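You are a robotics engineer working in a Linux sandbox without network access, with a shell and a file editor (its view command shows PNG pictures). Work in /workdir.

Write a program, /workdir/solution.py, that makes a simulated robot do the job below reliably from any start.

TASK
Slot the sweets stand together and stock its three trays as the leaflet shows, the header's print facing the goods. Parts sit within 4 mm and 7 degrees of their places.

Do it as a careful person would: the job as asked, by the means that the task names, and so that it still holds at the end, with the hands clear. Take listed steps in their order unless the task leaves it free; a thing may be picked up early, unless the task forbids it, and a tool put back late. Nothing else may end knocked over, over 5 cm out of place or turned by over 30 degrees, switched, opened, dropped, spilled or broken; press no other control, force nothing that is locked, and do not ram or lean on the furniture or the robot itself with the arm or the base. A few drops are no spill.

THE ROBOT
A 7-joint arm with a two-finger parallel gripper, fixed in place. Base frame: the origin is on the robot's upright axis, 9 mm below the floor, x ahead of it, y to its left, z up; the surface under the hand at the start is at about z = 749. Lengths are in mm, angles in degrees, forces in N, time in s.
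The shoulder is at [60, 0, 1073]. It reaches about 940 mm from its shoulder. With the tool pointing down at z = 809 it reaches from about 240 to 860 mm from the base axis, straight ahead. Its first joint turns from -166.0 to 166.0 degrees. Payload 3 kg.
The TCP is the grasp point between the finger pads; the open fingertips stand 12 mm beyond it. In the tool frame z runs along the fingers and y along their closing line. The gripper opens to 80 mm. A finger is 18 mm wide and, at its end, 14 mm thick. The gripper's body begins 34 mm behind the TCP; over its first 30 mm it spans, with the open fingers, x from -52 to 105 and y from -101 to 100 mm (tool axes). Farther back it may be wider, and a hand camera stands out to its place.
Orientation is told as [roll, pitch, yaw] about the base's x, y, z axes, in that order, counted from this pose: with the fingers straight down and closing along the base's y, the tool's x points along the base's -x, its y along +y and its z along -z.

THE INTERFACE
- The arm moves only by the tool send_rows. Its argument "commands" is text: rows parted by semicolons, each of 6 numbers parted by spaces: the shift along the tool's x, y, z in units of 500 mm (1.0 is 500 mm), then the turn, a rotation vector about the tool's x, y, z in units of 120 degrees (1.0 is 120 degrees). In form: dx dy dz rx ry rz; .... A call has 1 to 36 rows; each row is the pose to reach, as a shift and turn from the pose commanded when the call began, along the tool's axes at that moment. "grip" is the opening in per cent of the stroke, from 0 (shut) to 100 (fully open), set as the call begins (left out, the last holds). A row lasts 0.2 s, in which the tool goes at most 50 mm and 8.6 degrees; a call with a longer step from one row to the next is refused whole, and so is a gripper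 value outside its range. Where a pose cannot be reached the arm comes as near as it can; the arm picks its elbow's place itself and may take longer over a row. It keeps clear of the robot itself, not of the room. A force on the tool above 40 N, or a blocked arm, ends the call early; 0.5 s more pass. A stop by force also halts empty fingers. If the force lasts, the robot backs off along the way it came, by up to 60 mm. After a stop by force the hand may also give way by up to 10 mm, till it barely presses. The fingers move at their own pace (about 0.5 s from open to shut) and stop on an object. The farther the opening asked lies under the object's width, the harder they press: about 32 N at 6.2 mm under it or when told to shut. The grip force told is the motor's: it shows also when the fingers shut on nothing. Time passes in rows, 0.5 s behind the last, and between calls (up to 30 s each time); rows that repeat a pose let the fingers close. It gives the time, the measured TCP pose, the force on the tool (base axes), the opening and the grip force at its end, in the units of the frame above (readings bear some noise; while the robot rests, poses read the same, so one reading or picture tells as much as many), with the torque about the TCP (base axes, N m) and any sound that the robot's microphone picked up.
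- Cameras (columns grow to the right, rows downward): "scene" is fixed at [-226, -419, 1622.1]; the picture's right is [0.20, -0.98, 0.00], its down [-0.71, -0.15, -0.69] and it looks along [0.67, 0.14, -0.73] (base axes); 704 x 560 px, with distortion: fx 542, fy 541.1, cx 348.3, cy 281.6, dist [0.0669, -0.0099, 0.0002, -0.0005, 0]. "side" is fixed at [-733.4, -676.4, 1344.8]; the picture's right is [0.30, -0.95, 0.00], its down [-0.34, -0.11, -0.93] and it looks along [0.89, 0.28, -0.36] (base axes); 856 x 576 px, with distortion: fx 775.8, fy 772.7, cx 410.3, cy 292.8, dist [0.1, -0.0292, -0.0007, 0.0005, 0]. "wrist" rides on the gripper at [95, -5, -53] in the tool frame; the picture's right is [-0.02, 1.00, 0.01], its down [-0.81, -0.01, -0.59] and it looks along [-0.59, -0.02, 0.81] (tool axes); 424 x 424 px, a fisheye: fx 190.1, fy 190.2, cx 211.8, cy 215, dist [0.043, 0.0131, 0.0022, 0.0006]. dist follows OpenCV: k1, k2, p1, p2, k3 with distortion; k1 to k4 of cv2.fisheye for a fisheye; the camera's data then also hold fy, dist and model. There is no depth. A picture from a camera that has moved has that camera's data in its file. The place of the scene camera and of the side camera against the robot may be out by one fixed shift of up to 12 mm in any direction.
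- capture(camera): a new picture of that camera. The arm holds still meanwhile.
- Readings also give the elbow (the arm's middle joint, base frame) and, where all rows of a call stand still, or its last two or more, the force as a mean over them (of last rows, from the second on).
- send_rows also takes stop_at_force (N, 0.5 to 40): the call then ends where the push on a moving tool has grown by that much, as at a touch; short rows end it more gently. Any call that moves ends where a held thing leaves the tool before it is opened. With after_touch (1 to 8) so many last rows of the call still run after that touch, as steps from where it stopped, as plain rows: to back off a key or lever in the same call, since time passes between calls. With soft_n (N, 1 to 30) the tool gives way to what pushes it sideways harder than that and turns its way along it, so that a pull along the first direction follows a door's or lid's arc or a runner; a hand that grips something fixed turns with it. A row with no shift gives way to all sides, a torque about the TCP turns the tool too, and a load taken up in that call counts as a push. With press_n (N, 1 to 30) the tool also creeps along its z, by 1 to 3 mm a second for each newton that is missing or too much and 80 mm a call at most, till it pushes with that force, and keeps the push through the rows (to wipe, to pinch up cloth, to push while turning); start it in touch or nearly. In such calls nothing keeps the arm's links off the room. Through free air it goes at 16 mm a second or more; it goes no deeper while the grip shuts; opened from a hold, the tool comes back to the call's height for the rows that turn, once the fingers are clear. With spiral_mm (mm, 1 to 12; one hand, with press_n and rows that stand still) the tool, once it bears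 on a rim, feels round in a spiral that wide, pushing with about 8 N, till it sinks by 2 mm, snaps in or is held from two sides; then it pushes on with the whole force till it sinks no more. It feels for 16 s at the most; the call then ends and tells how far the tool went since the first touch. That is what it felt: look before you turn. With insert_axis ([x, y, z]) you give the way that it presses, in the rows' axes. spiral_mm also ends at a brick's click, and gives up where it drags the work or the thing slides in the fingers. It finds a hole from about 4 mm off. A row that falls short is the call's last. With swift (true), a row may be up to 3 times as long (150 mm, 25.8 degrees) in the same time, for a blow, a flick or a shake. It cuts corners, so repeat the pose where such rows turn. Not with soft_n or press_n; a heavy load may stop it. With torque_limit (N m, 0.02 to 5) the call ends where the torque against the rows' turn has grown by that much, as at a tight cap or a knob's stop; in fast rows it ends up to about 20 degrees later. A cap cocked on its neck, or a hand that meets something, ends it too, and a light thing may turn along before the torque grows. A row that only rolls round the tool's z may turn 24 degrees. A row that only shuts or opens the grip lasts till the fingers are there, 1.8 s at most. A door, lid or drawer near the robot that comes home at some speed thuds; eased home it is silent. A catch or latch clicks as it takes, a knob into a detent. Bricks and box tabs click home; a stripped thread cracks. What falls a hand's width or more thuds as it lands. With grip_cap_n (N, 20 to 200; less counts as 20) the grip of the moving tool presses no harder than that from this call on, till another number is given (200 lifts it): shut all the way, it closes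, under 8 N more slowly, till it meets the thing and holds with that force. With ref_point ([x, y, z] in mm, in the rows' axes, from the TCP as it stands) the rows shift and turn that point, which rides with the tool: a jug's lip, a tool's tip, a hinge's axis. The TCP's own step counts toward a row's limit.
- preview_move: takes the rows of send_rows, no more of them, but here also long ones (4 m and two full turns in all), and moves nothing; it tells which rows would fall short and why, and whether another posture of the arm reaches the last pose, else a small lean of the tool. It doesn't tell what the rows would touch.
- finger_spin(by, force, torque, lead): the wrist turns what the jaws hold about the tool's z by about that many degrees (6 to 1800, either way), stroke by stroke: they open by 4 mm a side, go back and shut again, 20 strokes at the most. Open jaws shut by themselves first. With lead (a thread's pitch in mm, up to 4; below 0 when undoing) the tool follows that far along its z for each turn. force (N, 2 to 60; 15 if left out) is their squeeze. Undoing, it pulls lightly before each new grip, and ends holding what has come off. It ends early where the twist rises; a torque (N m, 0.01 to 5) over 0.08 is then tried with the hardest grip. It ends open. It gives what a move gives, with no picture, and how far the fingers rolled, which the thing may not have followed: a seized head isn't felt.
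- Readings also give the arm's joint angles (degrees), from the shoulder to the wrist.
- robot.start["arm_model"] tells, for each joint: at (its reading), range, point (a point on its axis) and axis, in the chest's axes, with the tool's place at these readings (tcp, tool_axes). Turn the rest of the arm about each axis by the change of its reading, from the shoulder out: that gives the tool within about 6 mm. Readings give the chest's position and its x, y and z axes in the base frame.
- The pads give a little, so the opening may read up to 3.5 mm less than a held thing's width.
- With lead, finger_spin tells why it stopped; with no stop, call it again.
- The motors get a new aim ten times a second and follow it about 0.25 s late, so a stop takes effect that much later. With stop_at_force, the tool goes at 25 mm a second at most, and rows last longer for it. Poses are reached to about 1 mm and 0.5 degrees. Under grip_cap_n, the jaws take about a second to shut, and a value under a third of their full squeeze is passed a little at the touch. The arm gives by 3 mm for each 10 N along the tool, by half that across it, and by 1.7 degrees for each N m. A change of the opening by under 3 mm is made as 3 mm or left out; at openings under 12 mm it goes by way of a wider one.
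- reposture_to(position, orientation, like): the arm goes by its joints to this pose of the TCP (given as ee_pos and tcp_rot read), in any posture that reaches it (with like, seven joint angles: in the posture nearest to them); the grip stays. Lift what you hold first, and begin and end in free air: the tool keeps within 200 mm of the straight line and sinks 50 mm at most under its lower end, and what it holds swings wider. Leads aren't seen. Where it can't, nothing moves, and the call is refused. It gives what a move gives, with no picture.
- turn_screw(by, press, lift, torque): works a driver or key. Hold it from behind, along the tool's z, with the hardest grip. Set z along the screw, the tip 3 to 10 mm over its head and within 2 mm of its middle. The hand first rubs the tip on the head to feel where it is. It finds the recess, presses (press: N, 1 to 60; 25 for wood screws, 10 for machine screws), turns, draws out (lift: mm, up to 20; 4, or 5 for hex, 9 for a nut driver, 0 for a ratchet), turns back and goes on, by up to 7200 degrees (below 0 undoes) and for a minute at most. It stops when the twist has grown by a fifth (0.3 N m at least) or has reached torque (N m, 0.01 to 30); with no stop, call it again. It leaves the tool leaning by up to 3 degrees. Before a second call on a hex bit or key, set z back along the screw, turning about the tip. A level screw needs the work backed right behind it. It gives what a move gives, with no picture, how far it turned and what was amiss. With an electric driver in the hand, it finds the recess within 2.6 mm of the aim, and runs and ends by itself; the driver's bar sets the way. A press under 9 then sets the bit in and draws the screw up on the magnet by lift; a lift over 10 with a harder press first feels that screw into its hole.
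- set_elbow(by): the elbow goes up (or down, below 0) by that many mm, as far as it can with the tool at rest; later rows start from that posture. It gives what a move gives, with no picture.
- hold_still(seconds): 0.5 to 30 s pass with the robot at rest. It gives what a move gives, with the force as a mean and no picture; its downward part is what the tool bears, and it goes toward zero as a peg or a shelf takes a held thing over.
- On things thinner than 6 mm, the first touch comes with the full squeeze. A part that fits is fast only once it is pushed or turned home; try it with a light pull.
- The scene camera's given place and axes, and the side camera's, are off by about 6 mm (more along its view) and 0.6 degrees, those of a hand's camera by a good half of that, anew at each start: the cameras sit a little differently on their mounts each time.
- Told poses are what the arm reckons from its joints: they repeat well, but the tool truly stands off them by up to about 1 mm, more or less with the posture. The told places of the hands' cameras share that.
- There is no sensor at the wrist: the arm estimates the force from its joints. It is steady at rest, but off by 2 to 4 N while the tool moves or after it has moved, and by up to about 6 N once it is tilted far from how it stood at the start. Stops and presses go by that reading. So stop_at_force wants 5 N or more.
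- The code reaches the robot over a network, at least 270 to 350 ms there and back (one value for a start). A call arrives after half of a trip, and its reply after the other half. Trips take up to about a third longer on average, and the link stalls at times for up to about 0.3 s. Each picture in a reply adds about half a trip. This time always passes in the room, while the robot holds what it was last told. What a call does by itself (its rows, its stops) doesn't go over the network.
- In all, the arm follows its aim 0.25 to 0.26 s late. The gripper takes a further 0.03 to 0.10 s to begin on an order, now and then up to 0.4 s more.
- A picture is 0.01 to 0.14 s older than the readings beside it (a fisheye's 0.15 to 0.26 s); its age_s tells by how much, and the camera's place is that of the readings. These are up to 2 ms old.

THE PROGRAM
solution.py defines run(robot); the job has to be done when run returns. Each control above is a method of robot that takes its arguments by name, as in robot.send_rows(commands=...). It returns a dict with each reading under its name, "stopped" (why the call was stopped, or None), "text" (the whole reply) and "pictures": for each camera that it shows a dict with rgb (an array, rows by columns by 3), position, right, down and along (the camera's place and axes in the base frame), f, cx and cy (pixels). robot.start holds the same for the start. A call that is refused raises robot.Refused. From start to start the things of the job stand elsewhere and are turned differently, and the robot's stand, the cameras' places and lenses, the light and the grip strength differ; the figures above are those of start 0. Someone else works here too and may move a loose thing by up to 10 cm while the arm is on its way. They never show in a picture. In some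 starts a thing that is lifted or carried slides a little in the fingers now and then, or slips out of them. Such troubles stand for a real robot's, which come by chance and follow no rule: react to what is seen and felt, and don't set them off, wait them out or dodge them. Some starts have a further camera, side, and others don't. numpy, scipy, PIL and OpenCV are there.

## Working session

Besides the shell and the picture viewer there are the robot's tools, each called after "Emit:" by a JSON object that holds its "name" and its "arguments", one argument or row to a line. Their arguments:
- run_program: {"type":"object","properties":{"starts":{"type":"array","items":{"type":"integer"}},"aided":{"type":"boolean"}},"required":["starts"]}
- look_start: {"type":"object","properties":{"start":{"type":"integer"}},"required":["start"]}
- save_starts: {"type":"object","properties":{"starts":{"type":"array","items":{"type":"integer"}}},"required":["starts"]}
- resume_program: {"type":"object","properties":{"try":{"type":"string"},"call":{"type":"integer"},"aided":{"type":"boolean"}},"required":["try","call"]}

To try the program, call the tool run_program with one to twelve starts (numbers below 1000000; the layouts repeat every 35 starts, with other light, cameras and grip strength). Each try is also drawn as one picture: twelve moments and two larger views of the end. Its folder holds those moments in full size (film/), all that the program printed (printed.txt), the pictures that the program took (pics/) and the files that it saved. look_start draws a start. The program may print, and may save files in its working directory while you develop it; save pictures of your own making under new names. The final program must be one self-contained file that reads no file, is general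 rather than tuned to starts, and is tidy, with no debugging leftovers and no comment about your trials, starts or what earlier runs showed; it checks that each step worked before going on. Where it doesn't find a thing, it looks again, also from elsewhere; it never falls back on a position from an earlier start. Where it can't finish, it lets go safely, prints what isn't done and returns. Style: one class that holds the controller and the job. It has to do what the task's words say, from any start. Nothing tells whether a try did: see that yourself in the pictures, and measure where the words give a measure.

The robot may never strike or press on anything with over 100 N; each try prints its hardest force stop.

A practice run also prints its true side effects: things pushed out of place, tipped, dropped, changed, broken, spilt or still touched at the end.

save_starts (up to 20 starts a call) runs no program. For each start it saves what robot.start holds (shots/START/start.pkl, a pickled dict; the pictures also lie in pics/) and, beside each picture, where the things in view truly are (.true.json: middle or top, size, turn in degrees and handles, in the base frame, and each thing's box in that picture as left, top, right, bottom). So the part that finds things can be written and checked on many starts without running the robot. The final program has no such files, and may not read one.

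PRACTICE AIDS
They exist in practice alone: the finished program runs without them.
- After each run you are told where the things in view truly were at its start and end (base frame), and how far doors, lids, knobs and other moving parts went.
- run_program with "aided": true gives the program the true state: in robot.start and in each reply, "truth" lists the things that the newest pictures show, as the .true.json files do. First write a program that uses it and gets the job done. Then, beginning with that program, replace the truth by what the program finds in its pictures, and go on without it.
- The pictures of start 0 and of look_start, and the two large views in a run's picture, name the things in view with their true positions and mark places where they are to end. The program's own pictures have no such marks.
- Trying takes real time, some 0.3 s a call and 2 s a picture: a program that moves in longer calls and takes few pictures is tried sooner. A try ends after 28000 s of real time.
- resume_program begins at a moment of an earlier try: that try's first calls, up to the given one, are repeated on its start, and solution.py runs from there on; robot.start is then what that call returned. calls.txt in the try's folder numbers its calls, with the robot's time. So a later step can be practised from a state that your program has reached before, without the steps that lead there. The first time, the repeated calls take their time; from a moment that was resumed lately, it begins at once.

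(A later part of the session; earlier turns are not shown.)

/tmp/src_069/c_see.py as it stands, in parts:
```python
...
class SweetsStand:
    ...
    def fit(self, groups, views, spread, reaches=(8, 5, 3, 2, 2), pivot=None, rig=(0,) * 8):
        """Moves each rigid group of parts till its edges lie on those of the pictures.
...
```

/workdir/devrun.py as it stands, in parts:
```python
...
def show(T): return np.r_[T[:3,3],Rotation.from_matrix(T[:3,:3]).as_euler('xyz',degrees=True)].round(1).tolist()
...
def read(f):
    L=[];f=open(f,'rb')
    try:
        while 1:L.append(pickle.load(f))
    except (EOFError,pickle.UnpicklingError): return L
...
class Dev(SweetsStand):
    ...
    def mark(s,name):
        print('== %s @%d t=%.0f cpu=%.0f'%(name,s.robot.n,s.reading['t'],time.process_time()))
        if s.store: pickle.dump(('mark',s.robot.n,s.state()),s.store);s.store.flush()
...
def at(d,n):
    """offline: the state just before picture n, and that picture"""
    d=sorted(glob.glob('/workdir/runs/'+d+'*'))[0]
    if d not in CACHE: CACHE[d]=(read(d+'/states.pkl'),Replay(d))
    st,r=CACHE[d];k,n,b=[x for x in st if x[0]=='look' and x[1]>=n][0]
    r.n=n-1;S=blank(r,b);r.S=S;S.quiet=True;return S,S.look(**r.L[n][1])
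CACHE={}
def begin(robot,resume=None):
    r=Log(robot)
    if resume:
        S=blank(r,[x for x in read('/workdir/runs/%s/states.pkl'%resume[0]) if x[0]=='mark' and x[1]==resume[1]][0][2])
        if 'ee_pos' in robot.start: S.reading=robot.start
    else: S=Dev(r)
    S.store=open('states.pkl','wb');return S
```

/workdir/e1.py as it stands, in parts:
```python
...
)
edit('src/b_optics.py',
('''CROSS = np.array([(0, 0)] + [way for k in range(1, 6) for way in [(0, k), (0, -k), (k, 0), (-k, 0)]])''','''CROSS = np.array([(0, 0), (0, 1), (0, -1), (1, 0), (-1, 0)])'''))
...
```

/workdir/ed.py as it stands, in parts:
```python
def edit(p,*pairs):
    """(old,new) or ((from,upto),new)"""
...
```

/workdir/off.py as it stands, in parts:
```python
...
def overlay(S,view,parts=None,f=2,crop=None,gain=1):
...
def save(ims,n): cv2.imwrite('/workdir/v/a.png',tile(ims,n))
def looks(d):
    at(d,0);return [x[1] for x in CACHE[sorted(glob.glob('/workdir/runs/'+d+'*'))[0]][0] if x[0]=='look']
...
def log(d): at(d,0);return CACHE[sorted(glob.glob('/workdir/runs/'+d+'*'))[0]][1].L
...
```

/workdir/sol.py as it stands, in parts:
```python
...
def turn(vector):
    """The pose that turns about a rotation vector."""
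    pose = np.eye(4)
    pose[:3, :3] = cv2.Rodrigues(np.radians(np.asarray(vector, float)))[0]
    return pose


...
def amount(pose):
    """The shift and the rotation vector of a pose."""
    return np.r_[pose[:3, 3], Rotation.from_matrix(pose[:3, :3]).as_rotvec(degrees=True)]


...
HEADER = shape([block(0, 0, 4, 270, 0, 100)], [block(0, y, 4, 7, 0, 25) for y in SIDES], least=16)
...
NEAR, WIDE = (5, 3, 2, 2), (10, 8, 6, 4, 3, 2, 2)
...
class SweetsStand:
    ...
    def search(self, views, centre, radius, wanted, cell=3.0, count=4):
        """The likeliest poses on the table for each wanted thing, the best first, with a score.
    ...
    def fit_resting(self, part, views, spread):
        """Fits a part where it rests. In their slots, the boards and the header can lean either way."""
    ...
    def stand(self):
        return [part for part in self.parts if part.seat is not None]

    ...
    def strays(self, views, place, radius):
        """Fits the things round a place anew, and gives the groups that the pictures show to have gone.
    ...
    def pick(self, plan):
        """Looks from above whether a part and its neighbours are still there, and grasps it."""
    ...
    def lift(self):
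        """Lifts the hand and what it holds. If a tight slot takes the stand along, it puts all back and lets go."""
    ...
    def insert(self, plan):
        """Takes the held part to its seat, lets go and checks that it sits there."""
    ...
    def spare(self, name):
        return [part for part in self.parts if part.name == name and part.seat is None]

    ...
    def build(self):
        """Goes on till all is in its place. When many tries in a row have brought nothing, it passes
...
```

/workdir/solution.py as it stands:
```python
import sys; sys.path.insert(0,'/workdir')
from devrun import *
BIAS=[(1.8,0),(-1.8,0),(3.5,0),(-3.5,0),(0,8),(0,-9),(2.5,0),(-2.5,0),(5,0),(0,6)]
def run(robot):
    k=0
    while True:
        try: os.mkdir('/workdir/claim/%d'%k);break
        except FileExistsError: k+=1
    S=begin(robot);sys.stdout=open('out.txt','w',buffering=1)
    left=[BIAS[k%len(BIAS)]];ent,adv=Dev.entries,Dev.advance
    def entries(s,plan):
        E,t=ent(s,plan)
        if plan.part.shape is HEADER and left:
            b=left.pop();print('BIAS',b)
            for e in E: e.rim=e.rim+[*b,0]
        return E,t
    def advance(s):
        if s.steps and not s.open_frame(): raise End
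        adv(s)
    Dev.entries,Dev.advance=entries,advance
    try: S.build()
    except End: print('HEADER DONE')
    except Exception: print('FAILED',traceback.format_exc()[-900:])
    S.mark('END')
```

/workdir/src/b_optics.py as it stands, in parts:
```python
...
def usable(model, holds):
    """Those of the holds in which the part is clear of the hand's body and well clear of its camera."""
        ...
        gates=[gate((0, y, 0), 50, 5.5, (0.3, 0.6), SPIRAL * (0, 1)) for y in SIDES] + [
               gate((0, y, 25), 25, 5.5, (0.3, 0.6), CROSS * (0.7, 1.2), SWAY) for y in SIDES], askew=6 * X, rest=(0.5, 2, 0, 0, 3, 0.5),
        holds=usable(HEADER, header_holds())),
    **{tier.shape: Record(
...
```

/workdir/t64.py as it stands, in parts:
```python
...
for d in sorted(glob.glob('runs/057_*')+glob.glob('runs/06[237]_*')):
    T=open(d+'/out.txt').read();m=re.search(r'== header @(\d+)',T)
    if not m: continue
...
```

```bash
cd /workdir; cat > t1.py <<'E'
from off import *
d='072_start287'
ims=[]
for n in (198,212,226):
    S,v=at(d,n);h=S.spare('header')[0]
    ims.append(overlay(S,v,f=2,gain=1.3,crop=(20,20,404,330)))
    print(n,show(h.pose),show(S.rack.pose),amount(inv(S.rack.pose)@h.pose).round(1))
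    print(' strays',S.strays([v],h.pose[:3,3],160))
    o=h.pose
    for sp in [(0.5,2,0,0,3,0.5),(0.5,.8,0,0,3,0.5),(0.5,.3,0,0,3,0.5)]:
        for lean in (0,2,-2):
            h.pose=o@turn(lean*Y);q=S.fit([[h]],[v],sp,NEAR);print('  ',sp,lean,q,amount(inv(o)@h.pose).round(1))
    h.pose=o;S.fit_resting(h,[v],HANDLING[HEADER].rest)
    ims.append(overlay(S,v,f=2,gain=1.3,crop=(20,20,404,330)))
save(ims[:4],2)
E
python3 t1.py 2>&1 | cut -c1-220; cat src/c_see.py
```

```text
198 [592.6, 502.4, 752.2, 0.0, 0.0, 178.3] [558.8, 503.1, 747.5, 0.0, 0.0, -1.6] [ 33.9   0.3   4.7   0.    0.  179.9]
 strays []
   (0.5, 2, 0, 0, 3, 0.5) 0 [0.96609123] [ 0.5 -6.4 -0.  -0.   0.   0.2]
   (0.5, 2, 0, 0, 3, 0.5) 2 [0.51343484] [ 1.6 -6.  -0.1  0.   1.7  0.3]
   (0.5, 2, 0, 0, 3, 0.5) -2 [0.71944535] [-0.4 -6.6 -0.  -0.  -1.7  0.2]
   (0.5, 0.8, 0, 0, 3, 0.5) 0 [0.96454809] [ 0.5 -0.4 -0.  -0.   0.1  0.2]
   (0.5, 0.8, 0, 0, 3, 0.5) 2 [0.44656437] [ 1.7 -0.2 -0.1  0.   1.6  0.2]
   (0.5, 0.8, 0, 0, 3, 0.5) -2 [0.6761691] [-0.5 -0.  -0.  -0.  -1.6  0.2]
   (0.5, 0.3, 0, 0, 3, 0.5) 0 [0.96523797] [ 0.5 -0.1 -0.  -0.   0.   0.2]
   (0.5, 0.3, 0, 0, 3, 0.5) 2 [0.4442384] [ 1.7 -0.  -0.1  0.   1.6  0.2]
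   (0.5, 0.3, 0, 0, 3, 0.5) -2 [0.67886519] [-0.5 -0.  -0.  -0.  -1.6  0.2]
212 [592.2, 501.8, 752.2, -0.0, -0.0, 178.4] [559.1, 502.7, 747.5, 0.0, 0.0, -1.5] [ 33.1  -0.    4.7   0.   -0.  179.9]
 strays []
   (0.5, 2, 0, 0, 3, 0.5) 0 [0.99098259] [ 2.  -6.7  0.  -0.  -1.2  0. ]
   (0.5, 2, 0, 0, 3, 0.5) 2 [0.55894263] [ 1.  -6.9 -0.   0.   1.7  0. ]
   (0.5, 2, 0, 0, 3, 0.5) -2 [0.71120812] [-1.6 -7.3 -0.1 -0.  -1.3  0. ]
   (0.5, 0.8, 0, 0, 3, 0.5) 0 [0.99156778] [ 2.  -0.9  0.  -0.  -1.2  0. ]
   (0.5, 0.8, 0, 0, 3, 0.5) 2 [0.50218005] [ 1.1 -0.2 -0.  -0.   1.6  0. ]
   (0.5, 0.8, 0, 0, 3, 0.5) -2 [0.66840094] [-1.7 -0.  -0.1 -0.  -1.3  0. ]
   (0.5, 0.3, 0, 0, 3, 0.5) 0 [0.99152513] [ 2.  -0.1  0.  -0.  -1.2  0. ]
   (0.5, 0.3, 0, 0, 3, 0.5) 2 [0.49835993] [ 1.1 -0.  -0.  -0.   1.6  0. ]
   (0.5, 0.3, 0, 0, 3, 0.5) -2 [0.66830884] [-1.6 -0.  -0.1 -0.  -1.3  0. ]
226 [591.8, 501.8, 752.2, -0.0, -0.3, 178.4] [559.1, 502.8, 747.5, 0.0, 0.0, -1.5] [ 32.7  -0.1   4.7   0.5  -0.  179.9]
 strays []
   (0.5, 2, 0, 0, 3, 0.5) 0 [0.990979] [ 2.1 -6.3  0.  -0.  -1.2  0. ]
   (0.5, 2, 0, 0, 3, 0.5) 2 [0.55281923] [ 1.  -6.  -0.   0.   1.7  0. ]
   (0.5, 2, 0, 0, 3, 0.5) -2 [0.71143056] [-1.5 -6.7 -0.1 -0.  -1.3  0. ]
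   (0.5, 0.8, 0, 0, 3, 0.5) 0 [0.9915404] [ 2.1 -0.6  0.  -0.  -1.2  0. ]
   (0.5, 0.8, 0, 0, 3, 0.5) 2 [0.50270763] [ 1.2 -0.3 -0.  -0.   1.6 -0. ]
   (0.5, 0.8, 0, 0, 3, 0.5) -2 [0.67117914] [-1.5 -0.  -0.  -0.  -1.3  0. ]
   (0.5, 0.3, 0, 0, 3, 0.5) 0 [0.99150526] [ 2.1 -0.1  0.  -0.  -1.2  0. ]
   (0.5, 0.3, 0, 0, 3, 0.5) 2 [0.49983671] [ 1.2 -0.  -0.  -0.   1.6 -0. ]
   (0.5, 0.3, 0, 0, 3, 0.5) -2 [0.66825857] [-1.5 -0.  -0.  -0.  -1.3  0. ]


class Setback(Exception):
    """A step that did not work out."""


class SweetsStand:
    """The controller and the job."""

    def __init__(self, robot):
        self.robot = robot
        self.reading = robot.start
        self.tool = told_pose(robot.start)
        self.mount = inv(self.tool) @ camera_pose(robot.start["pictures"]["wrist"])
        self.shoulder = np.add(robot.start["chest position"], robot.start["arm_model"]["point"][1])
        self.table = 742.0
        self.scale = 0.96
        self.mount_error = {name: np.eye(4) for name in robot.start["pictures"]}
        scene = robot.start["pictures"]["scene"]
        eye, along = np.array(scene["position"]), np.array(scene["along"])
        self.middle = eye + along * (self.table - eye[2]) / along[2]
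        self.parts = []
        self.base = self.rack = self.leaflet = self.stock = self.area = None
        self.rack_home = np.eye(4)
        self.steps, self.moved_aside, self.thwarted = [], [], []
        self.passed_over = 0
        self.ceiling = GOODS_HEIGHT
        self.held = self.grip = self.task = None

    # ---------------------------------------------------------------------------------- seeing

    def note_tool(self, pose):
        if self.held:
            self.held.pose = pose @ inv(self.tool) @ self.held.pose
        self.tool = pose

    def sized(self, pose):
        """The map from the drawing's sizes in a part's frame to the base frame."""
        return pose @ np.diag([self.scale] * 3 + [1])

    def centre(self, part):
        return carried(self.sized(part.pose), part.shape.size * Z / 2)

    def offset(self, x=0.0, y=0.0, z=0.0):
        """A shift by lengths of the drawing."""
        return shift(*self.scale * np.array([x, y, z]))

    def scaled(self, pose):
        """A pose whose shift is given in lengths of the drawing."""
        return shift(*(self.scale - 1) * pose[:3, 3]) @ pose

    def look(self, camera="wrist"):
        """A new picture, with its camera's pose and the pixels that show the room."""
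        lens = self.robot.capture(camera=camera)["pictures"][camera]
        rgb = np.asarray(lens["rgb"], np.float32)
        told = camera_pose(lens)
        if camera == "wrist":
            self.note_tool(told @ inv(self.mount))
        rows, columns = np.indices(rgb.shape[:2])
        ring = np.hypot(columns - lens["cx"], rows - lens["cy"]).astype(int)
        light = np.bincount(ring.ravel(), rgb.mean(2).ravel()) / np.bincount(ring.ravel()).clip(1)
        clear = np.pad((ring < np.flatnonzero(light > 15).max() - 4)[3:-3, 3:-3], 3)
        return Record(camera=camera, lens=lens, told=told, rgb=cv2.GaussianBlur(rgb, (0, 0), 0.6),
                      clear=clear.astype(np.uint8), tool=self.tool, opening=self.reading["width"])

    def eye(self, view):
        return view.told @ self.mount_error[view.camera]

    def pixels(self, view, points):
        return project(view.lens, carried(inv(self.eye(view)), points))

    def in_sight(self, view, points, parts):
        """Which of the points the picture shows, past the hand and the given parts."""
        eye = self.eye(view)[:3, 3]
        pixels = self.pixels(view, points).round().astype(int)
        columns, rows = pixels.clip(0, np.array(view.clear.shape[::-1]) - 1).T
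        seen = view.clear[rows, columns] > 0
        bodies = [(view.tool, hand_boxes(view.opening)[:10] + [[-2], [2]])]
        for pose, boxes in bodies + [(self.sized(part.pose), part.shape.boxes) for part in parts]:
            back = inv(pose)
            local, origin = carried(back, points[seen]), carried(back, eye)
            hidden = blocked([(boxes[:, 0].min(0), boxes[:, 1].max(0))], local, origin)
            hidden[hidden] = blocked(boxes, local[hidden], origin)
            seen[seen] = ~hidden
        return seen

    def edges(self, view, part, others):
        """The points on a part's edges that a picture shows, and the edges' directions."""
        points, ways, size = part.shape.points, part.shape.ways, part.shape.size
        pose = self.sized(part.pose)
        if part.shape.round:
            eye = carried(inv(pose), self.eye(view)[:3, 3])
            spread = np.degrees(np.arccos(min(1, size[0] / 2 / norm(eye[:2]))))
            line = np.linspace([size[0] / 2, 0, 2], [size[0] / 2, 0, size[2] - 2], 36)
            sides = [carried(turn(Z * (heading(eye) + a)), line) for a in (spread, -spread)]
            points, ways = np.vstack([points] + sides), np.vstack([ways, np.tile(Z, (72, 1))])
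        points = carried(pose, points)
        seen = self.in_sight(view, points, others)
        return points[seen], ways[seen] @ part.pose[:3, :3].T

    def match(self, view, points, ways, reach):
        """For points on edges: how far off the picture's nearest edge is, in pixels, how much
        that counts, and how the pixel moves across the edge when the point moves."""
        pixels = self.pixels(view, points)
        slopes = np.stack([self.pixels(view, points + 0.01 * e) - pixels for e in np.eye(3)], -1) * 100
        along = np.einsum("nij,nj->ni", slopes, ways)
        length = norm(along, axis=1) + 1e-9
        along /= length[:, None]
        across = along[:, ::-1] * [1, -1]
        steps = np.arange(-reach - 1, reach + 1.1, 0.5)
        line = pixels[:, None] + steps[:, None] * across[:, None]
        profile = sum(sample(view.rgb, line + k * along[:, None], cv2.INTER_CUBIC) for k in (-1, 0, 1)) / 3
        contrast = norm(profile[:, 2:] - profile[:, :-2], axis=2)
        contrast *= np.sqrt(100 / (profile.mean((1, 2)) + 15))[:, None]
        before, at, after, steps = contrast[:, :-2], contrast[:, 1:-1], contrast[:, 2:], steps[2:-2]
        merit = (at >= before) * (at > after) * np.sqrt((at - 2).clip(0)) * np.exp(-(steps / reach) ** 2)
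        best = np.arange(len(points)), merit.argmax(1)
        before, at, after = before[best], at[best], after[best]
        miss = steps[best[1]] + (0.25 * (after - before) / (2 * at - before - after).clip(1e-6)).clip(-1, 1)
        share = length.clip(0, 1)
        a, b = cKDTree(pixels).query_pairs(3, output_type="ndarray").T
        gap = abs(((pixels[a] - pixels[b]) * across[a]).sum(1))
        crowded = (gap > 0.4) & (gap < 2.5) & (abs((across[a] * across[b]).sum(1)) > 0.7)
        share[np.r_[a[crowded], b[crowded]]] *= 0.15
        return Record(miss=miss, share=share, sure=((at - 3) / 5).clip(0, 1) * (merit[best] > 0),
                      slope=np.einsum("ni,nij->nj", across, slopes))

    def fit(self, groups, views, spread, reaches=(8, 5, 3, 2, 2), pivot=None, rig=(0,) * 8):
        """Moves each rigid group of parts till its edges lie on those of the pictures.

        spread tells how far a group may be off along and about the axes of the pivot, which is its
        first part unless given. rig tells the same of the camera's mount, then of the kit's size
        and of the table's height. Gives for each group the share of its edges that was found."""
        moved = [part for group in groups for part in group]
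        scene = moved + [part for part in self.parts if part not in moved]
        spreads = np.r_[rig, np.tile(spread, len(groups))]
        gone = np.zeros(len(spreads))
        for reach in reaches:
            pivots = [levelled(group[0].pose) if pivot is None else pivot for group in groups]
            rows, matches, owners = [], [], []
            for view, (number, group) in itertools.product(views, enumerate(groups)):
                points, ways = map(np.vstack, zip(*[self.edges(view, p, scene) for p in group]))
                if len(points) < 6:
                    continue
                found = self.match(view, points, ways, reach)
                row = np.zeros((len(points), len(spreads)))
                for first, sign, frame in ((0, -1, self.eye(view)), (8 + 6 * number, 1, pivots[number])):
                    lever = np.radians(np.cross(points - frame[:3, 3], found.slope))
                    row[:, first:first + 6] = sign * np.hstack([found.slope @ frame[:3, :3], lever @ frame[:3, :3]])
                row[:, 6] = (found.slope * (points - pivots[number][:3, 3])).sum(1)
                row[:, 7] = found.slope[:, 2]
                rows.append(row * spreads)
                matches.append([found.miss, found.share, found.sure])
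                owners.append(np.full(len(points), number))
            if not rows:
                return np.zeros(len(groups))
            rows, (miss, share, sure) = np.vstack(rows), np.hstack(matches)
            left = miss
            for width in (0.6, 0.4, 0.25, 0.2):
                weighted = rows.T * share * sure / (1 + (left / (width * reach)) ** 2)
                step = np.linalg.solve(weighted @ rows + np.eye(len(gone)), weighted @ miss - gone)
                left = miss - rows @ step
            gone += step
            step *= spreads
            self.mount_error[views[0].camera] = self.mount_error[views[0].camera] @ motion(step[:6])
            self.scale *= 1 + step[6]
            self.table += step[7]
            for group, frame, six in zip(groups, pivots, step[8:].reshape(-1, 6)):
                change = shift(z=step[7]) @ about(frame, motion(six))
                for part in group:
                    part.pose = change @ shift(*step[6] * (part.pose - frame)[:3, 3]) @ part.pose
        owners = np.concatenate(owners)
        hits = np.bincount(owners, share * sure * (abs(left) < 1), len(groups))
        return hits / (np.bincount(owners, share, len(groups)) + 3)

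    def refit(self, group, views, spread, far=15):
        """Fits a group anew. Long edges and rows of pockets also fit elsewhere along their length, so
        shifts that way are tried too; the far ones only if the fit is doubtful."""
        poses, size = [part.pose for part in group], group[0].shape.size[:2]
        best = None
        for slip in sorted(range(-far, far + 1, 5), key=abs) if size.max() > 100 else (0,):
            if best and best[0] > (0.8 if abs(slip) > 15 else 0.92):
                break
            set_poses(group, [shift(*slip * poses[0][:3, size.argmax()]) @ pose for pose in poses])
            quality = self.fit([group], views, spread, NEAR)[0] - 0.05 * bool(slip) - 0.06 * (abs(slip) > 15)
            if best is None or quality > best[0]:
                best = quality, [part.pose for part in group]
        set_poses(group, best[1])
        return best[0]

    def plan_view(self, views, grid, height):
        """The pictures laid on a level plane: their tints, their weights and the edges' directions."""
        points = grid + Z * (self.table + height * self.scale)
        coarse = points[::3, ::3]
        screens = [part for part in self.parts if part.shape in (LEAFLET, HEADER)]
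        tints, weights, edges = [], [], 0
        for view in views:
            rgb = sample(view.rgb, self.pixels(view, points))
            seen = self.in_sight(view, coarse.reshape(-1, 3), screens).reshape(coarse.shape[:2])
            rays = self.eye(view)[:3, 3] - coarse
            weight = cv2.erode(seen.astype(np.uint8), None) * (
                view.lens["f"] ** 2 * rays[..., 2] / norm(rays, axis=2) ** 3).clip(0, 1) ** 1.5
            weight = cv2.resize(weight.astype(np.float32), rgb.shape[1::-1])
            slope = cv2.Sobel(rgb, -1, 1, 0) + 1j * cv2.Sobel(rgb, -1, 0, 1)
            edges = edges + weight * (slope ** 2).sum(2) / ((abs(slope) ** 2).sum(2) + 35 * (rgb.mean(2) + 15))
            tints.append(tint(rgb))
            weights.append(weight)
        total = sum(weights) + 1e-4
        return Record(tints=np.array(tints), weights=np.array(weights) / total, edges=edges / total)

    def search(self, views, centre, radius, wanted, cell=3.0, count=4):
        """The likeliest poses on the table for each wanted thing, the best first, with a score.

        A wanted thing has edge points with their directions, level patches of known colour and the
        headings to be tried."""
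        line = np.arange(-radius, radius, cell)
        grid = np.stack(np.meshgrid(centre[0] + line, centre[1] + line, [0]), -1)[:, :, 0]
        plans = {}

        def plan(height):
            if height not in plans:
                plans[height] = self.plan_view(views, grid, height)
            return plans[height]

        def gather(image, points, weights, yaw):
            cells = carried(turn(Z * yaw), points)[:, :2] * self.scale / cell
            half = int(abs(cells).max()) + 2
            kernel = np.zeros((2 * half + 1,) * 2, np.float32)
            for corner in itertools.product((0, 1), repeat=2):
                near = np.floor(cells).astype(int) + corner
                np.add.at(kernel, tuple(near.T[::-1] + half), weights * (1 - abs(cells - near)).prod(1))
            return cv2.filter2D(image, -1, kernel, borderType=cv2.BORDER_CONSTANT)

        results = []
        for thing in wanted:
            heights = thing.points[:, 2].round()
            alike = [(plan(h).weights * likeness(plan(h).tints, colour)).sum(0)
                     for points, colour in thing.patches for h in [points[0, 2].round()]]
            best, best_yaw = np.zeros((2,) + grid.shape[:2], np.float32)
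            for yaw in thing.yaws:
                ways = ((thing.ways @ [1, 1j, 0]) * np.exp(1j * np.radians(yaw + 90))) ** 2 / len(heights)
                score = sum(gather(half(plan(h).edges).astype(np.float32), thing.points[heights == h],
                                   half(ways[heights == h]), yaw)
                            for h in np.unique(heights) for half in (np.real, np.imag))
                for image, (points, _) in zip(alike, thing.patches):
                    score *= gather(image, points, 1 / len(points), yaw)
                best_yaw[score > best] = yaw
                best = np.maximum(best, score)
            for part in self.parts:
                best[norm(grid[..., :2] - part.pose[:2, 3], axis=2) < 20 * (part.name in GOODS)] = 0
            found = []
            for _ in range(count):
                row, column = np.unravel_index(best.argmax(), best.shape)
                pose = shift(*grid[row, column] + Z * self.table) @ turn(Z * best_yaw[row, column])
                found.append((float(best[row, column]), pose))
                cv2.circle(best, (int(column), int(row)), int(22 / cell), 0, -1)
            results.append(found)
        return results

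    def unknown_edges(self, views, place, radius=260, cell=1.7):
        """Points round a place at which most of the pictures show the same edge, though no known
        thing is there. A pixel counts only for the best point along its ray."""
        line = np.arange(-radius, radius, cell)
        grid = np.stack(np.meshgrid(place[0] + line, place[1] + line, [self.table]), -1)[:, :, 0]
        found = []
        for height in range(0, 250, 2):
            total = 0
            for view in views:
                rgb = sample(view.rgb, self.pixels(view, grid + height * Z))
                slope = np.dstack([cv2.Sobel(rgb, -1, 1, 0), cv2.Sobel(rgb, -1, 0, 1)])
                total += slope / np.sqrt(cv2.dilate((slope ** 2).sum(2), None) + 25 * (rgb.mean(2) + 15))[..., None]
            votes = norm(total, axis=2) / len(views)
            found.append(np.dstack([grid + height * Z, votes])[votes > 0.55])
        points, votes = np.vstack(found)[:, :3], np.vstack(found)[:, 3]
        wins = 0
        for view in views:
            columns, rows = self.pixels(view, points).round().astype(int).clip(0, len(view.rgb) - 1).T
            best = np.zeros(view.clear.shape)
            np.maximum.at(best, (rows, columns), votes)
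            wins += (votes > cv2.dilate(best, None)[rows, columns] - 0.03) & self.in_sight(view, points, [])
        points = points[(wins > len(views) / 2) & (points[:, 2] > self.table + 3)]
        for part in self.parts:
            points = points[depth_in(part.shape.boxes, carried(inv(self.sized(part.pose)), points)) < -5]
        return points[::len(points) // 20000 + 1]

    def lay_on(self, model, cloud):
        """Poses that lay the upper edges of a model on a cloud of points: for each side up, the
        best few of many random ones, each improved by random steps."""
        random, cell, middle = np.random.default_rng(0), 3, model.size * Z / 2
        corner = cloud.min(0) - 30
        cells = ((cloud - corner) / cell).astype(int)
        empty = np.ones(cells.max(0) + 10, bool)
        empty[tuple(cells.T)] = False
        distance = distance_transform_edt(empty, cell)
        body = shape([block(0, 0, *model.size[:2], 0, model.size[2])]) if model.round else model

        def turns(guesses):
            return Rotation.from_euler("xyz", guesses[:, 3:], degrees=True).as_matrix()

        def nearness(guesses, points, reach):
            places = points @ turns(guesses).transpose(0, 2, 1) + guesses[:, None, :3]
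            gaps = distance[tuple(((places - corner) / cell).astype(int).clip(0, cells.max(0) + 9).T)]
            return (1 / (1 + (gaps / reach) ** 2)).mean(0)

        for side in map(turn, [0 * X, 90 * X, 180 * X, -90 * X, 90 * Y, -90 * Y]):
            upper = body.points[depth_in(body.boxes, body.points + side[2, :3]) < -0.5]
            upper = upper[~blocked(body.boxes, upper, 1e4 * side[2, :3])]
            points = carried(side, random.choice(upper, 80) - middle) * self.scale
            guesses = random.normal(size=(20000, 6)) * [0, 0, 0, 15, 15, 360]
            guesses[:, :3] = random.choice(cloud, 20000) - np.einsum("nij,nj->ni", turns(guesses), random.choice(points, 20000))
            for count, reach in [(600, 10), (200, 5), (40, 3)]:
                guesses = guesses[np.argsort(-nearness(guesses, points, reach))[:count]]
                for _ in range(50):
                    moved = guesses + random.normal(size=guesses.shape) * random.uniform(0, reach, (count, 1))
                    better = nearness(moved, points, reach) > nearness(guesses, points, reach)
                    guesses[better] = moved[better]
            for _ in range(3):
                if len(guesses):
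                    best = guesses[[nearness(guesses, points, 3).argmax()]]
                    guesses = guesses[norm((guesses - best)[:, :3], axis=1) > 15]
                    pose = shift(*best[0, :3])
                    pose[:3, :3] = turns(best)[0]
                    yield pose @ side @ self.offset(*-middle)

    def lay_on_colour(self, name, views, place, radius=260, cell=5):
        """The best fitting poses of a tube that has its plain upper end at that point round a place
        at which the pictures show most of its colour, apart from the goods that are known."""
        line = np.arange(-radius, radius, cell)
        grid = place + np.stack(np.meshgrid(line, line, np.arange(15, 200, cell)), -1).reshape(len(line), -1, 3)
        total = 0
        for view in views:
            alike = likeness(tint(view.rgb), COLOURS[name])
            for part in self.parts:
                if part.name in GOODS:
                    pixels = self.pixels(view, carried(self.sized(part.pose), part.shape.points))
                    cv2.fillConvexPoly(alike, cv2.convexHull(pixels.astype(np.int32)), 0)
            total += sample(cv2.GaussianBlur(alike, (0, 0), 4), self.pixels(view, grid))
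        spot = shift(*grid.reshape(-1, 3)[total.argmax()])
        tubes = [new_part(name, spot @ turn(tilt(up)) @ self.offset(z=-0.75 * TUBE.size[2])) for up in directions(0.5)]
        tubes.sort(key=lambda tube: -self.fit([[tube]], views, (8, 8, 8, 25, 25, 25), (8, 6, 5, 4, 3), spot)[0])
        return [tube.pose for tube in tubes[:10]]

    @staticmethod
    def outline(model, colour, level=0):
        """What to search for to find a thing by its top, when it stands so high over the table."""
        top = (model.points[:, 2] > model.size[2] - 0.1) & (abs(model.ways[:, 2]) < 0.1)
        step = 180 if model.round else np.clip(600 / model.size[:2].max(), 2.5, 12)
        return Record(points=model.points[top] + level * Z, ways=model.ways[top],
                      patches=[(top_face(model) + level * Z, colour)], yaws=np.arange(0, 180, step))
```

View /workdir/v/a.png

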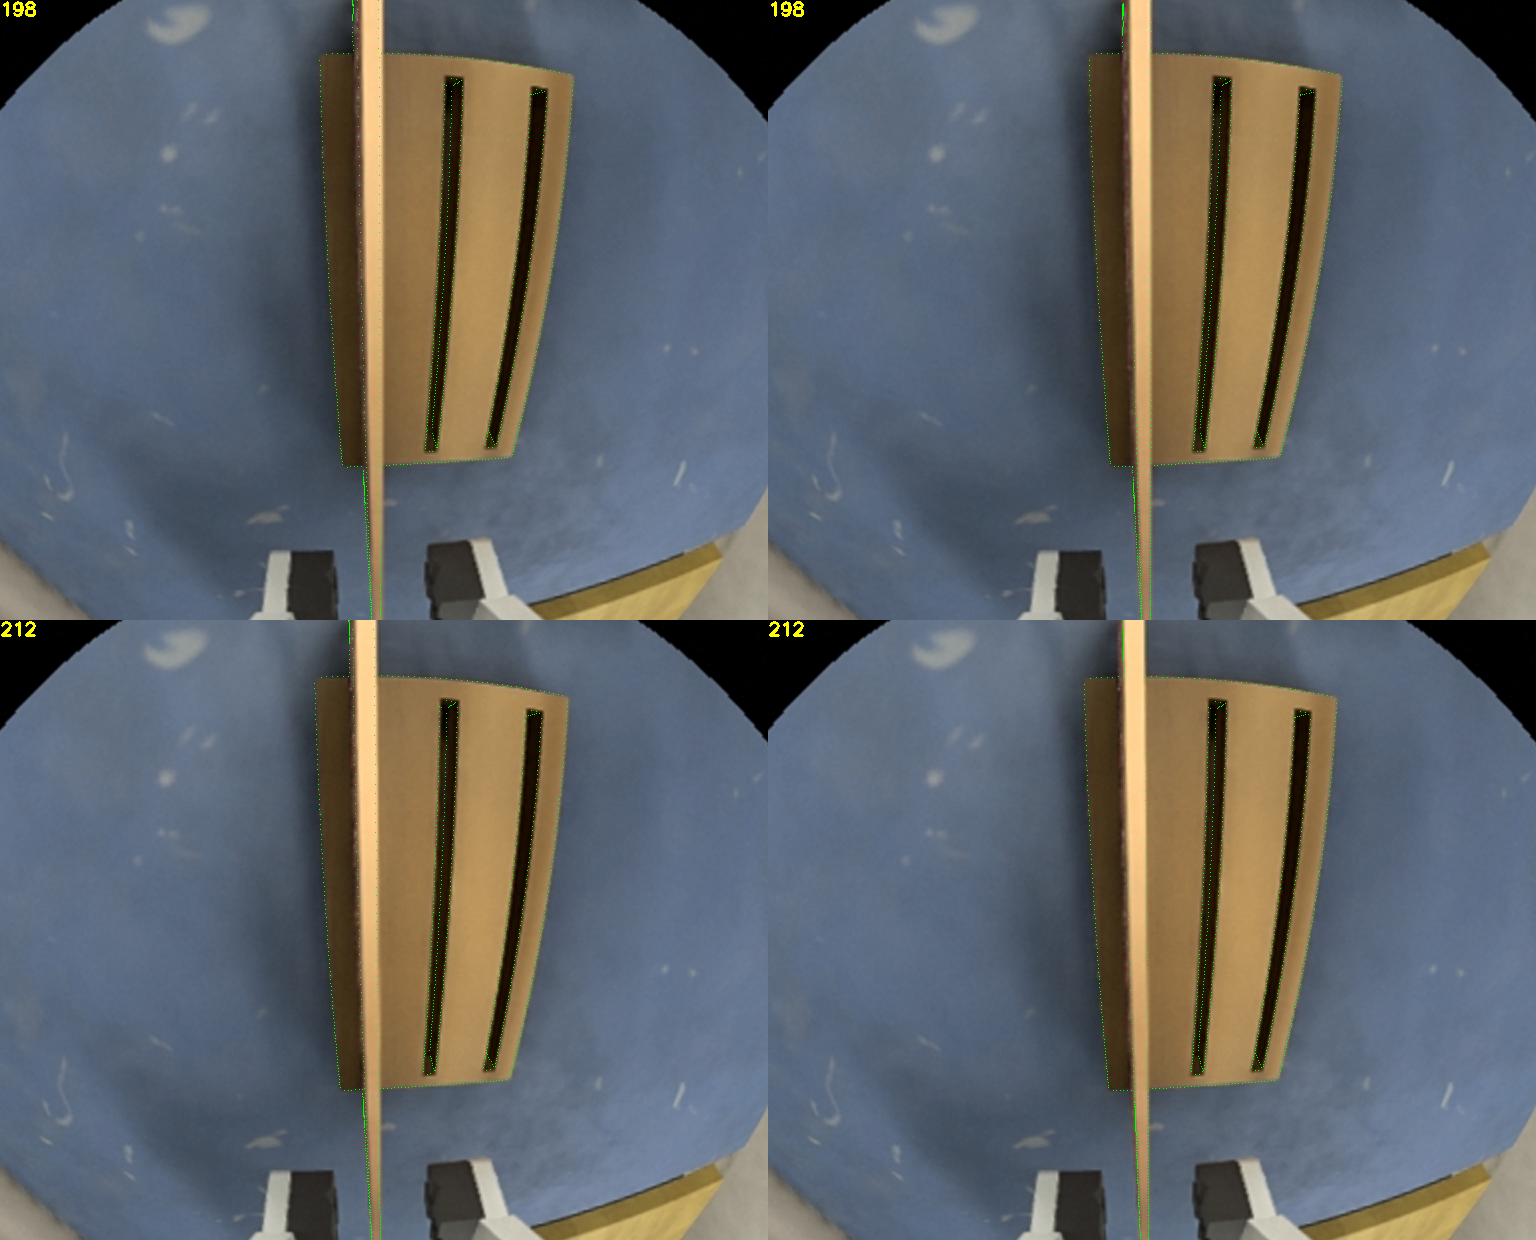

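```bash
cd /workdir; ls -d runs/*/states.pkl | wc -l; cat > t1.py <<'E'
from off import *
import devrun
for f in sorted(glob.glob('/workdir/runs/*/states.pkl'))[::-1][:40]:
    d=f.split('/')[-2]
    try:
        txt=open(f.replace('states.pkl','out.txt')).read()
        import re
        m=re.search(r'== header @(\d+)',txt)
        if not m: continue
        L=log(d);n0=int(m[1])
        g=next(n for n in range(n0+2,len(L)) if L[n][1].get('grip')==0)
        n=max(k for k in looks(d) if k<g)
        S,v=at(d,n);h=S.spare('header')[0];o=h.pose;out=[]
        for y in (2,.6):
            h.pose=o;q=S.fit_resting(h,[v],(0.5,y,0,0,3,0.5));out.append(round(amount(inv(S.rack.pose)@h.pose@inv(o)@S.rack.pose)[1],1))
        h.pose=o;r=S.rack.pose;q=S.fit([[S.rack]],[v],(2,2,0,0,0,1),NEAR)
        print(d,n,*out,'rack',q.round(2),amount(inv(r)@S.rack.pose).round(1)[[0,1,5]])
    except BaseException as e: print(d,'err',repr(e)[:60])
    devrun.CACHE.clear()
E
timeout 560 python3 t1.py 2>&1 | cut -c1-160; sed -n 262,356p src/f_handle.py
```

```text
186
072_start293 201 -1.8 -0.8 rack [0.95] [-0.4 -0.1 -0. ]
072_start292 210 -0.3 -0.2 rack [0.96] [ 0.9  0.  -0.2]
072_start291 234 -0.5 -0.4 rack [0.95] [ 0.6 -0.3  0.1]
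072_start289 214 -0.8 -0.5 rack [0.97] [ 1.  -0.3 -0. ]
072_start288 226 1.1 0.3 rack [0.98] [-0.1 -0.1  0.1]
072_start287 err StopIteration()
072_start285 198 1.3 0.4 rack [0.98] [-0.5 -0.2 -0.2]
072_start284 228 -2.0 -1.0 rack [0.98] [-0.6 -0.8 -0.1]
071_start291 err FileNotFoundError(2, 'No such file or directory')
067_start271 252 -0.4 -0.3 rack [0.97] [ 0.8  0.2 -0. ]
067_start270 239 0.3 0.1 rack [0.98] [ 0.4  0.2 -0. ]
067_start269 222 -0.3 -0.3 rack [0.98] [ 0.4 -0.7  0.2]
067_start268 213 1.1 0.2 rack [0.98] [ 1.2 -0.2 -0.2]
067_start267 227 -0.6 -0.3 rack [0.98] [-0.   0.2  0.1]
067_start266 255 1.9 0.2 rack [0.98] [ 0.1  0.1 -0. ]
067_start265 216 0.9 0.4 rack [0.93] [0.2 0.1 0.1]
067_start264 236 1.7 0.4 rack [0.94] [ 1.4  1.2 -0.1]
067_start261 227 -1.0 -0.4 rack [0.96] [ 0.1 -0.3  0.1]
067_start257 234 -0.0 0.0 rack [0.91] [-0.1  0.2 -0. ]
067_start256 215 -0.8 -0.7 rack [0.98] [ 0.9 -0.7 -0. ]
067_start254 214 -1.0 -0.8 rack [0.98] [-0.4 -0.   0. ]
065_start247 err FileNotFoundError(2, 'No such file or directory')
064_start256 err FileNotFoundError(2, 'No such file or directory')
063_start263 271 2.4 0.3 rack [0.95] [ 0.3 -0.3 -0.1]
063_start262 206 -1.4 -0.7 rack [0.95] [ 0.7 -0.7 -0. ]
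063_start260 213 -0.6 -0.5 rack [0.94] [ 1.  -0.6  0. ]
063_start259 339 -0.9 -0.4 rack [0.99] [0.8 0.2 0.1]
            self.sight_held(self.look())
            low, high = self.ends(plan) / gates[-1].rim
            print("   ends", self.ends(plan).round(1))
            if low > 0.5 if part.shape is BOARD else high > 0.75:
                raise Setback(f"the {part.name} has caught on the rim")

    def insert(self, plan):
        """Takes the held part to its seat, lets go and checks that it sits there."""
        part, seat = plan.part, plan.seat
        entries, tipped = self.entries(plan)
        self.bring(plan, entries, tipped)
        if self.thread(plan, entries, tipped):
            self.lower(plan)
        self.release(plan.release)
        part.pose, part.seat = self.level(plan) @ inv(plan.twin), seat
        if part.name in GOODS and self.open_steps():
            self.check_seats([part], [self.look()])
            if part.seat is seat:
                return
            part.pose, part.seat = self.base.pose @ seat, seat
        if part.shape is BOARD:
            self.press_home(part, seat)
        else:
            self.inspect()
        self.straighten()
        if part.seat is None:
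            raise Setback(f"the {part.name} does not sit right")

    def press_home(self, board, seat):
        """Presses with shut fingers on a board's front tab, which the tight slot holds back, and then
        on whichever end is seen to stand high, unless that lies on the slot's rim. The seam between
        the fingers crosses the board, so that the fingertips bear on its whole thickness."""
        for force in (25, 30, 35):
            place = board.pose @ (self.offset(POST, 0, 180) if board.pose[2, 0] > 0.01 else self.offset(-68, 0, 40))
            poses = self.presses([self.relief(margin) for margin in (1, 7, 14)], [place])
            for pose in sorted(poses, key=lambda pose: abs(pose[:3, 1] @ place[:3, 1]) > 0.75)[:1]:
                self.travel(shift(z=30) @ pose)
                self.set_fingers(0)
                self.slide(pose, shift(z=-4) @ self.base.pose @ seat @ inv(board.pose) @ pose, step=3, stop_at_force=force)
                print("   press", force, self.stance(pose).round(), (self.tool - pose)[:3, 3].round(1), self.reading["ft_force"])
                self.slide(shift(z=30) @ self.tool, step=3)
            board.pose, board.seat = self.base.pose @ seat, seat
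            self.inspect()
            if board.seat is seat or norm((board.pose - self.base.pose @ seat)[:2, 3]) > 4:
                return

    def check_seats(self, parts, views):
        """Fits parts of the stand in and over their seats; those that are not in them lose their seat."""
        self.fit_stand(views)
        bearers = [BEARERS[part.shape] for part in self.stand()[1:]]
        for part in parts:
            seated = self.fit_resting(part, views, HANDLING[part.shape].play)
            if part.shape in bearers:
                continue
            fits = [(seated + 0.1, part.pose), self.fit_askew(part, views)]
            quality, part.pose = max(fits, key=lambda one: one[0])
            error = carried(inv(self.base.pose @ part.seat), part.pose[:3, 3])
            print("   sits", part.name, np.round([f[0] for f in fits], 2), error.round(1), (tilt(part.pose[:3, 2]) @ self.base.pose[:3, :3]).round(1)[:2])
            highest = abs(error[2]) + abs(part.pose[2, :2]) @ part.shape.size[:2] / 2
            if quality < 0.55 or norm(error[:2]) > 7 or highest > 3.5 + 2.5 * (part.name in GOODS) or norm(tilt(part.pose[:3, 2])) > 5:
                part.seat = None
            else:
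                part.pose = fits[0][1]

    def inspect(self):
        """Looks at the stand from above each of its sides and checks all that is in it."""
        views = []
        for y in SIDES:
            target = carried(self.sized(self.base.pose), [20, 0.8 * y, 90])
            twist = self.stance(shift(*target - self.base.pose[:3, 3]) @ self.base.pose @ FINGERS_DOWN)[5]
            views.append(self.look_from(self.vantage(target, 270, np.clip(twist, -90, 180))))
        self.fit_stand(views)
        self.fit([[self.base]], views, ON_TABLE, (3, 2, 2))
        self.check_seats(self.stand()[1:], views)
        for part in self.stand():
            if part.shape is HEADER and self.print_side(views, part) < -0.3:
                part.pose, part.seat = part.pose @ turn(180 * Z), None

    def straighten(self):
        """The boards have play in the base, so they may lean. Draws them upright: one by one while
        they are bare, and later by the header."""
        frame = self.stand()[1:]
        bare = all(part.shape is BOARD for part in frame)
        for part in 2 * [part for part in frame if bare or part.shape is HEADER]:
            seat, plan = part.seat, self.plan(part, part.pose)
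            if seat is None or plan is None:
                continue
            lean = ((inv(self.base.pose) @ part.pose - seat) @ plan.hold)[1, 3]
            if abs(lean) > 1.8:
                print("   leant", round(lean, 1))
                self.pick(plan)
                part.seat = seat
                self.slide(self.stepped(about(self.base.pose, shift(y=-lean)) @ self.tool), step=1, stop_at_force=15)
                self.release(plan.opening)
                part.pose = self.base.pose @ seat
```

```bash
cd /workdir; python3 - <<'E'
from ed import edit
edit('src/b_optics.py',("askew=6 * X, rest=(0.5, 2, 0, 0, 3, 0.5),\n        holds=usable(HEADER","askew=6 * X,\n        rest=(0.5, 0.5, 0, 0, 3, 0.5), holds=usable(HEADER"))
E
sh build.sh; cat stub_res.py; grep '==' runs/072_start289/out.txt; tail -3 runs/072_start289/calls.txt | cut -c1-150; cat build.sh
```

```text
import sys; sys.path.insert(0,'/workdir')
from devrun import *
MORE=1
CASES=[('041_start11',249),('030_start186',210),('026_start31',254),('026_start32',179),('030_start219',211),('041_start14',217),('022_start16',166),('030_start185',204),('030_start190',227),('026_start26',202),('026_start33',200),('041_start5',282),('041_start27',256)]
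def run(robot):
    r=robot.start
    def far(c):
        L=read('/workdir/runs/%s/log.pkl'%c[0])[:c[1]+1]
        return norm(np.subtract([x[2] for x in L if 'ee_pos' in x[2]][-1]['ee_pos'],r['ee_pos']))
    assert min(map(far,CASES))<3
    S=begin(robot,min(CASES,key=far))
    sys.stdout=open('out.txt','w',buffering=1);S.quiet=False
    n=len(S.stand())+MORE;adv=Dev.advance
    def advance(s):
        if len(s.stand())>=n: raise End
        adv(s)
    Dev.advance=advance
    try: S.build()
    except End: pass
    except Exception: print('FAILED',traceback.format_exc()[-900:])
    S.mark('END')
== surveyed @41 t=123 cpu=46
== side board @71 t=205 cpu=58
== side board @101 t=275 cpu=64
== white tray @129 t=342 cpu=71
== black tray @156 t=401 cpu=78
== brown tray @183 t=458 cpu=84
== header @210 t=517 cpu=92
== header @266 t=654 cpu=106
== END @307 t=762 cpu=120
305 761.0 s send_rows
306 762.2 s send_rows
307 762.6 s capture
cat src/*.py > sol.py
grep -v 'print("   ' sol.py > final.py
python3 -c "import sol,final"
```

```bash
cd /workdir; cat > stub_lift.py <<'E'
import sys; sys.path.insert(0,'/workdir')
from devrun import *
CASES=[('072_start289',307),('072_start289',101),('072_start287',194)]
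def run(robot):
    r=robot.start
    def far(c):
        L=read('/workdir/runs/%s/log.pkl'%c[0])[:c[1]+1]
        return norm(np.subtract([x[2] for x in L if 'ee_pos' in x[2]][-1]['ee_pos'],r['ee_pos']))
    assert min(map(far,CASES))<3
    case=min(CASES,key=far)
    S=begin(robot,case)
    sys.stdout=open('out.txt','w',buffering=1);S.quiet=False
    n=len(S.stand())+(case[1]==194);adv,fol=Dev.advance,Dev.follow
    todo=[1]*(case[1]!=194)
    def follow(s,*a):
        o=fol(s,*a);print('FOLLOW',o,s.robot.n,s.reading['ft_force']);return o
    def advance(s):
        if todo:
            todo.pop();part=s.stand()[-1]
            part=[p for p in s.stand() if p.name==('header' if case[1]==307 else 'side board')][0]
            plan=s.plan(part,part.pose);plan.seat=part.seat
            s.pick(plan);s.lift();print('LIFTED');s.insert(plan)
        if len(s.stand())>=n: raise End
        adv(s)
    Dev.advance,Dev.follow=advance,follow
    try: S.build()
    except End: print('DONE')
    except Exception: print('FAILED',traceback.format_exc()[-900:])
    S.mark('END')
E
cp stub_lift.py solution.py
```

```text
(no output)
```

Emit:
{"name": "resume_program", "arguments": {
  "try": "072_start289",
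  "call": 101,
  "aided": true
}}

```text
start 289: the program ran to its end; ended at 335 s after 30 calls; force stops 0; side effects: none; picture: runs/073_start289/film.png
truly, at the start (base frame, mm): side board middle [305.0, 758.0, 836.0], turned 44.0 degrees; side board middle [330.0, 783.0, 836.0], turned 44.0 degrees; white stand tray middle [210.0, 727.0, 751.0], turned 124.0 degrees; mint gum pack middle [491.0, 255.0, 771.0], turned -19.0 degrees; mint gum pack middle [564.0, 405.0, 771.0], turned -44.0 degrees; lemon drop pack middle [377.0, 175.0, 771.0], turned -140.0 degrees; cherry drop pack middle [509.0, 186.0, 771.0], turned -139.0 degrees; cherry drop pack middle [570.0, 184.0, 771.0], turned 8.0 degrees; black stand tray middle [30.0, 629.0, 751.0], turned 116.0 degrees; hazelnut tube middle [493.0, 67.0, 779.0], turned 180.0 degrees; peanut tube middle [303.0, 193.0, 779.0], turned -135.0 degrees; raisin tube middle [711.0, 186.0, 779.0], turned 155.0 degrees; peanut tube middle [592.0, 29.0, 779.0], turned -163.0 degrees; hazelnut tube middle [422.0, 142.0, 779.0], turned 8.0 degrees; brown stand tray middle [97.0, 669.0, 751.0], turned 115.0 degrees; rose delight pack middle [554.0, 119.0, 778.0], turned 42.0 degrees
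truly, at the end (base frame, mm): side board middle [422.0, 343.0, 835.0], turned -67.0 degrees; side board middle [318.0, 749.0, 836.0], turned 44.0 degrees; white stand tray middle [210.0, 727.0, 751.0], turned 124.0 degrees; mint gum pack middle [491.0, 255.0, 771.0], turned -19.0 degrees; mint gum pack middle [632.0, 100.0, 771.0], turned -90.0 degrees; lemon drop pack middle [377.0, 175.0, 771.0], turned -140.0 degrees; cherry drop pack middle [509.0, 186.0, 771.0], turned -139.0 degrees; cherry drop pack middle [570.0, 184.0, 771.0], turned 8.0 degrees; black stand tray middle [30.0, 629.0, 751.0], turned 116.0 degrees; hazelnut tube middle [493.0, 67.0, 779.0], turned 180.0 degrees; peanut tube middle [303.0, 193.0, 779.0], turned -135.0 degrees; raisin tube middle [711.0, 186.0, 779.0], turned 155.0 degrees; peanut tube middle [592.0, 29.0, 779.0], turned -163.0 degrees; hazelnut tube middle [422.0, 142.0, 779.0], turned 8.0 degrees; brown stand tray middle [97.0, 669.0, 751.0], turned 115.0 degrees; rose delight pack middle [554.0, 119.0, 778.0], turned 42.0 degrees
```

Emit:
{"name": "resume_program", "arguments": {
  "try": "072_start289",
  "call": 307,
  "aided": true
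}}

```text
start 289: the program ran to its end; ended at 890 s after 53 calls; force stops 0; side effects: none; picture: runs/074_start289/film.png
truly, at the start (base frame, mm): side board middle [305.0, 758.0, 836.0], turned 44.0 degrees; side board middle [330.0, 783.0, 836.0], turned 44.0 degrees; white stand tray middle [210.0, 727.0, 751.0], turned 124.0 degrees; mint gum pack middle [491.0, 255.0, 771.0], turned -19.0 degrees; mint gum pack middle [564.0, 405.0, 771.0], turned -44.0 degrees; lemon drop pack middle [377.0, 175.0, 771.0], turned -140.0 degrees; cherry drop pack middle [509.0, 186.0, 771.0], turned -139.0 degrees; cherry drop pack middle [570.0, 184.0, 771.0], turned 8.0 degrees; black stand tray middle [30.0, 629.0, 751.0], turned 116.0 degrees; hazelnut tube middle [493.0, 67.0, 779.0], turned 180.0 degrees; peanut tube middle [303.0, 193.0, 779.0], turned -135.0 degrees; raisin tube middle [711.0, 186.0, 779.0], turned 155.0 degrees; peanut tube middle [592.0, 29.0, 779.0], turned -163.0 degrees; hazelnut tube middle [422.0, 142.0, 779.0], turned 8.0 degrees; brown stand tray middle [97.0, 669.0, 751.0], turned 115.0 degrees; rose delight pack middle [554.0, 119.0, 778.0], turned 42.0 degrees
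truly, at the end (base frame, mm): side board middle [423.0, 347.0, 835.0], turned -67.0 degrees; side board middle [326.0, 570.0, 835.0], turned -67.0 degrees; white stand tray middle [314.0, 433.0, 781.0], turned 113.0 degrees; mint gum pack middle [491.0, 255.0, 771.0], turned -19.0 degrees; mint gum pack middle [632.0, 100.0, 771.0], turned -90.0 degrees; lemon drop pack middle [377.0, 175.0, 771.0], turned -140.0 degrees; cherry drop pack middle [509.0, 186.0, 771.0], turned -139.0 degrees; cherry drop pack middle [570.0, 184.0, 771.0], turned 8.0 degrees; black stand tray middle [361.0, 453.0, 811.0], turned 113.0 degrees; hazelnut tube middle [493.0, 67.0, 779.0], turned 180.0 degrees; peanut tube middle [303.0, 193.0, 779.0], turned -135.0 degrees; raisin tube middle [711.0, 186.0, 779.0], turned 155.0 degrees; peanut tube middle [592.0, 29.0, 779.0], turned -163.0 degrees; hazelnut tube middle [422.0, 142.0, 779.0], turned 8.0 degrees; brown stand tray middle [409.0, 473.0, 841.0], turned 113.0 degrees; rose delight pack middle [554.0, 119.0, 778.0], turned 42.0 degrees
```

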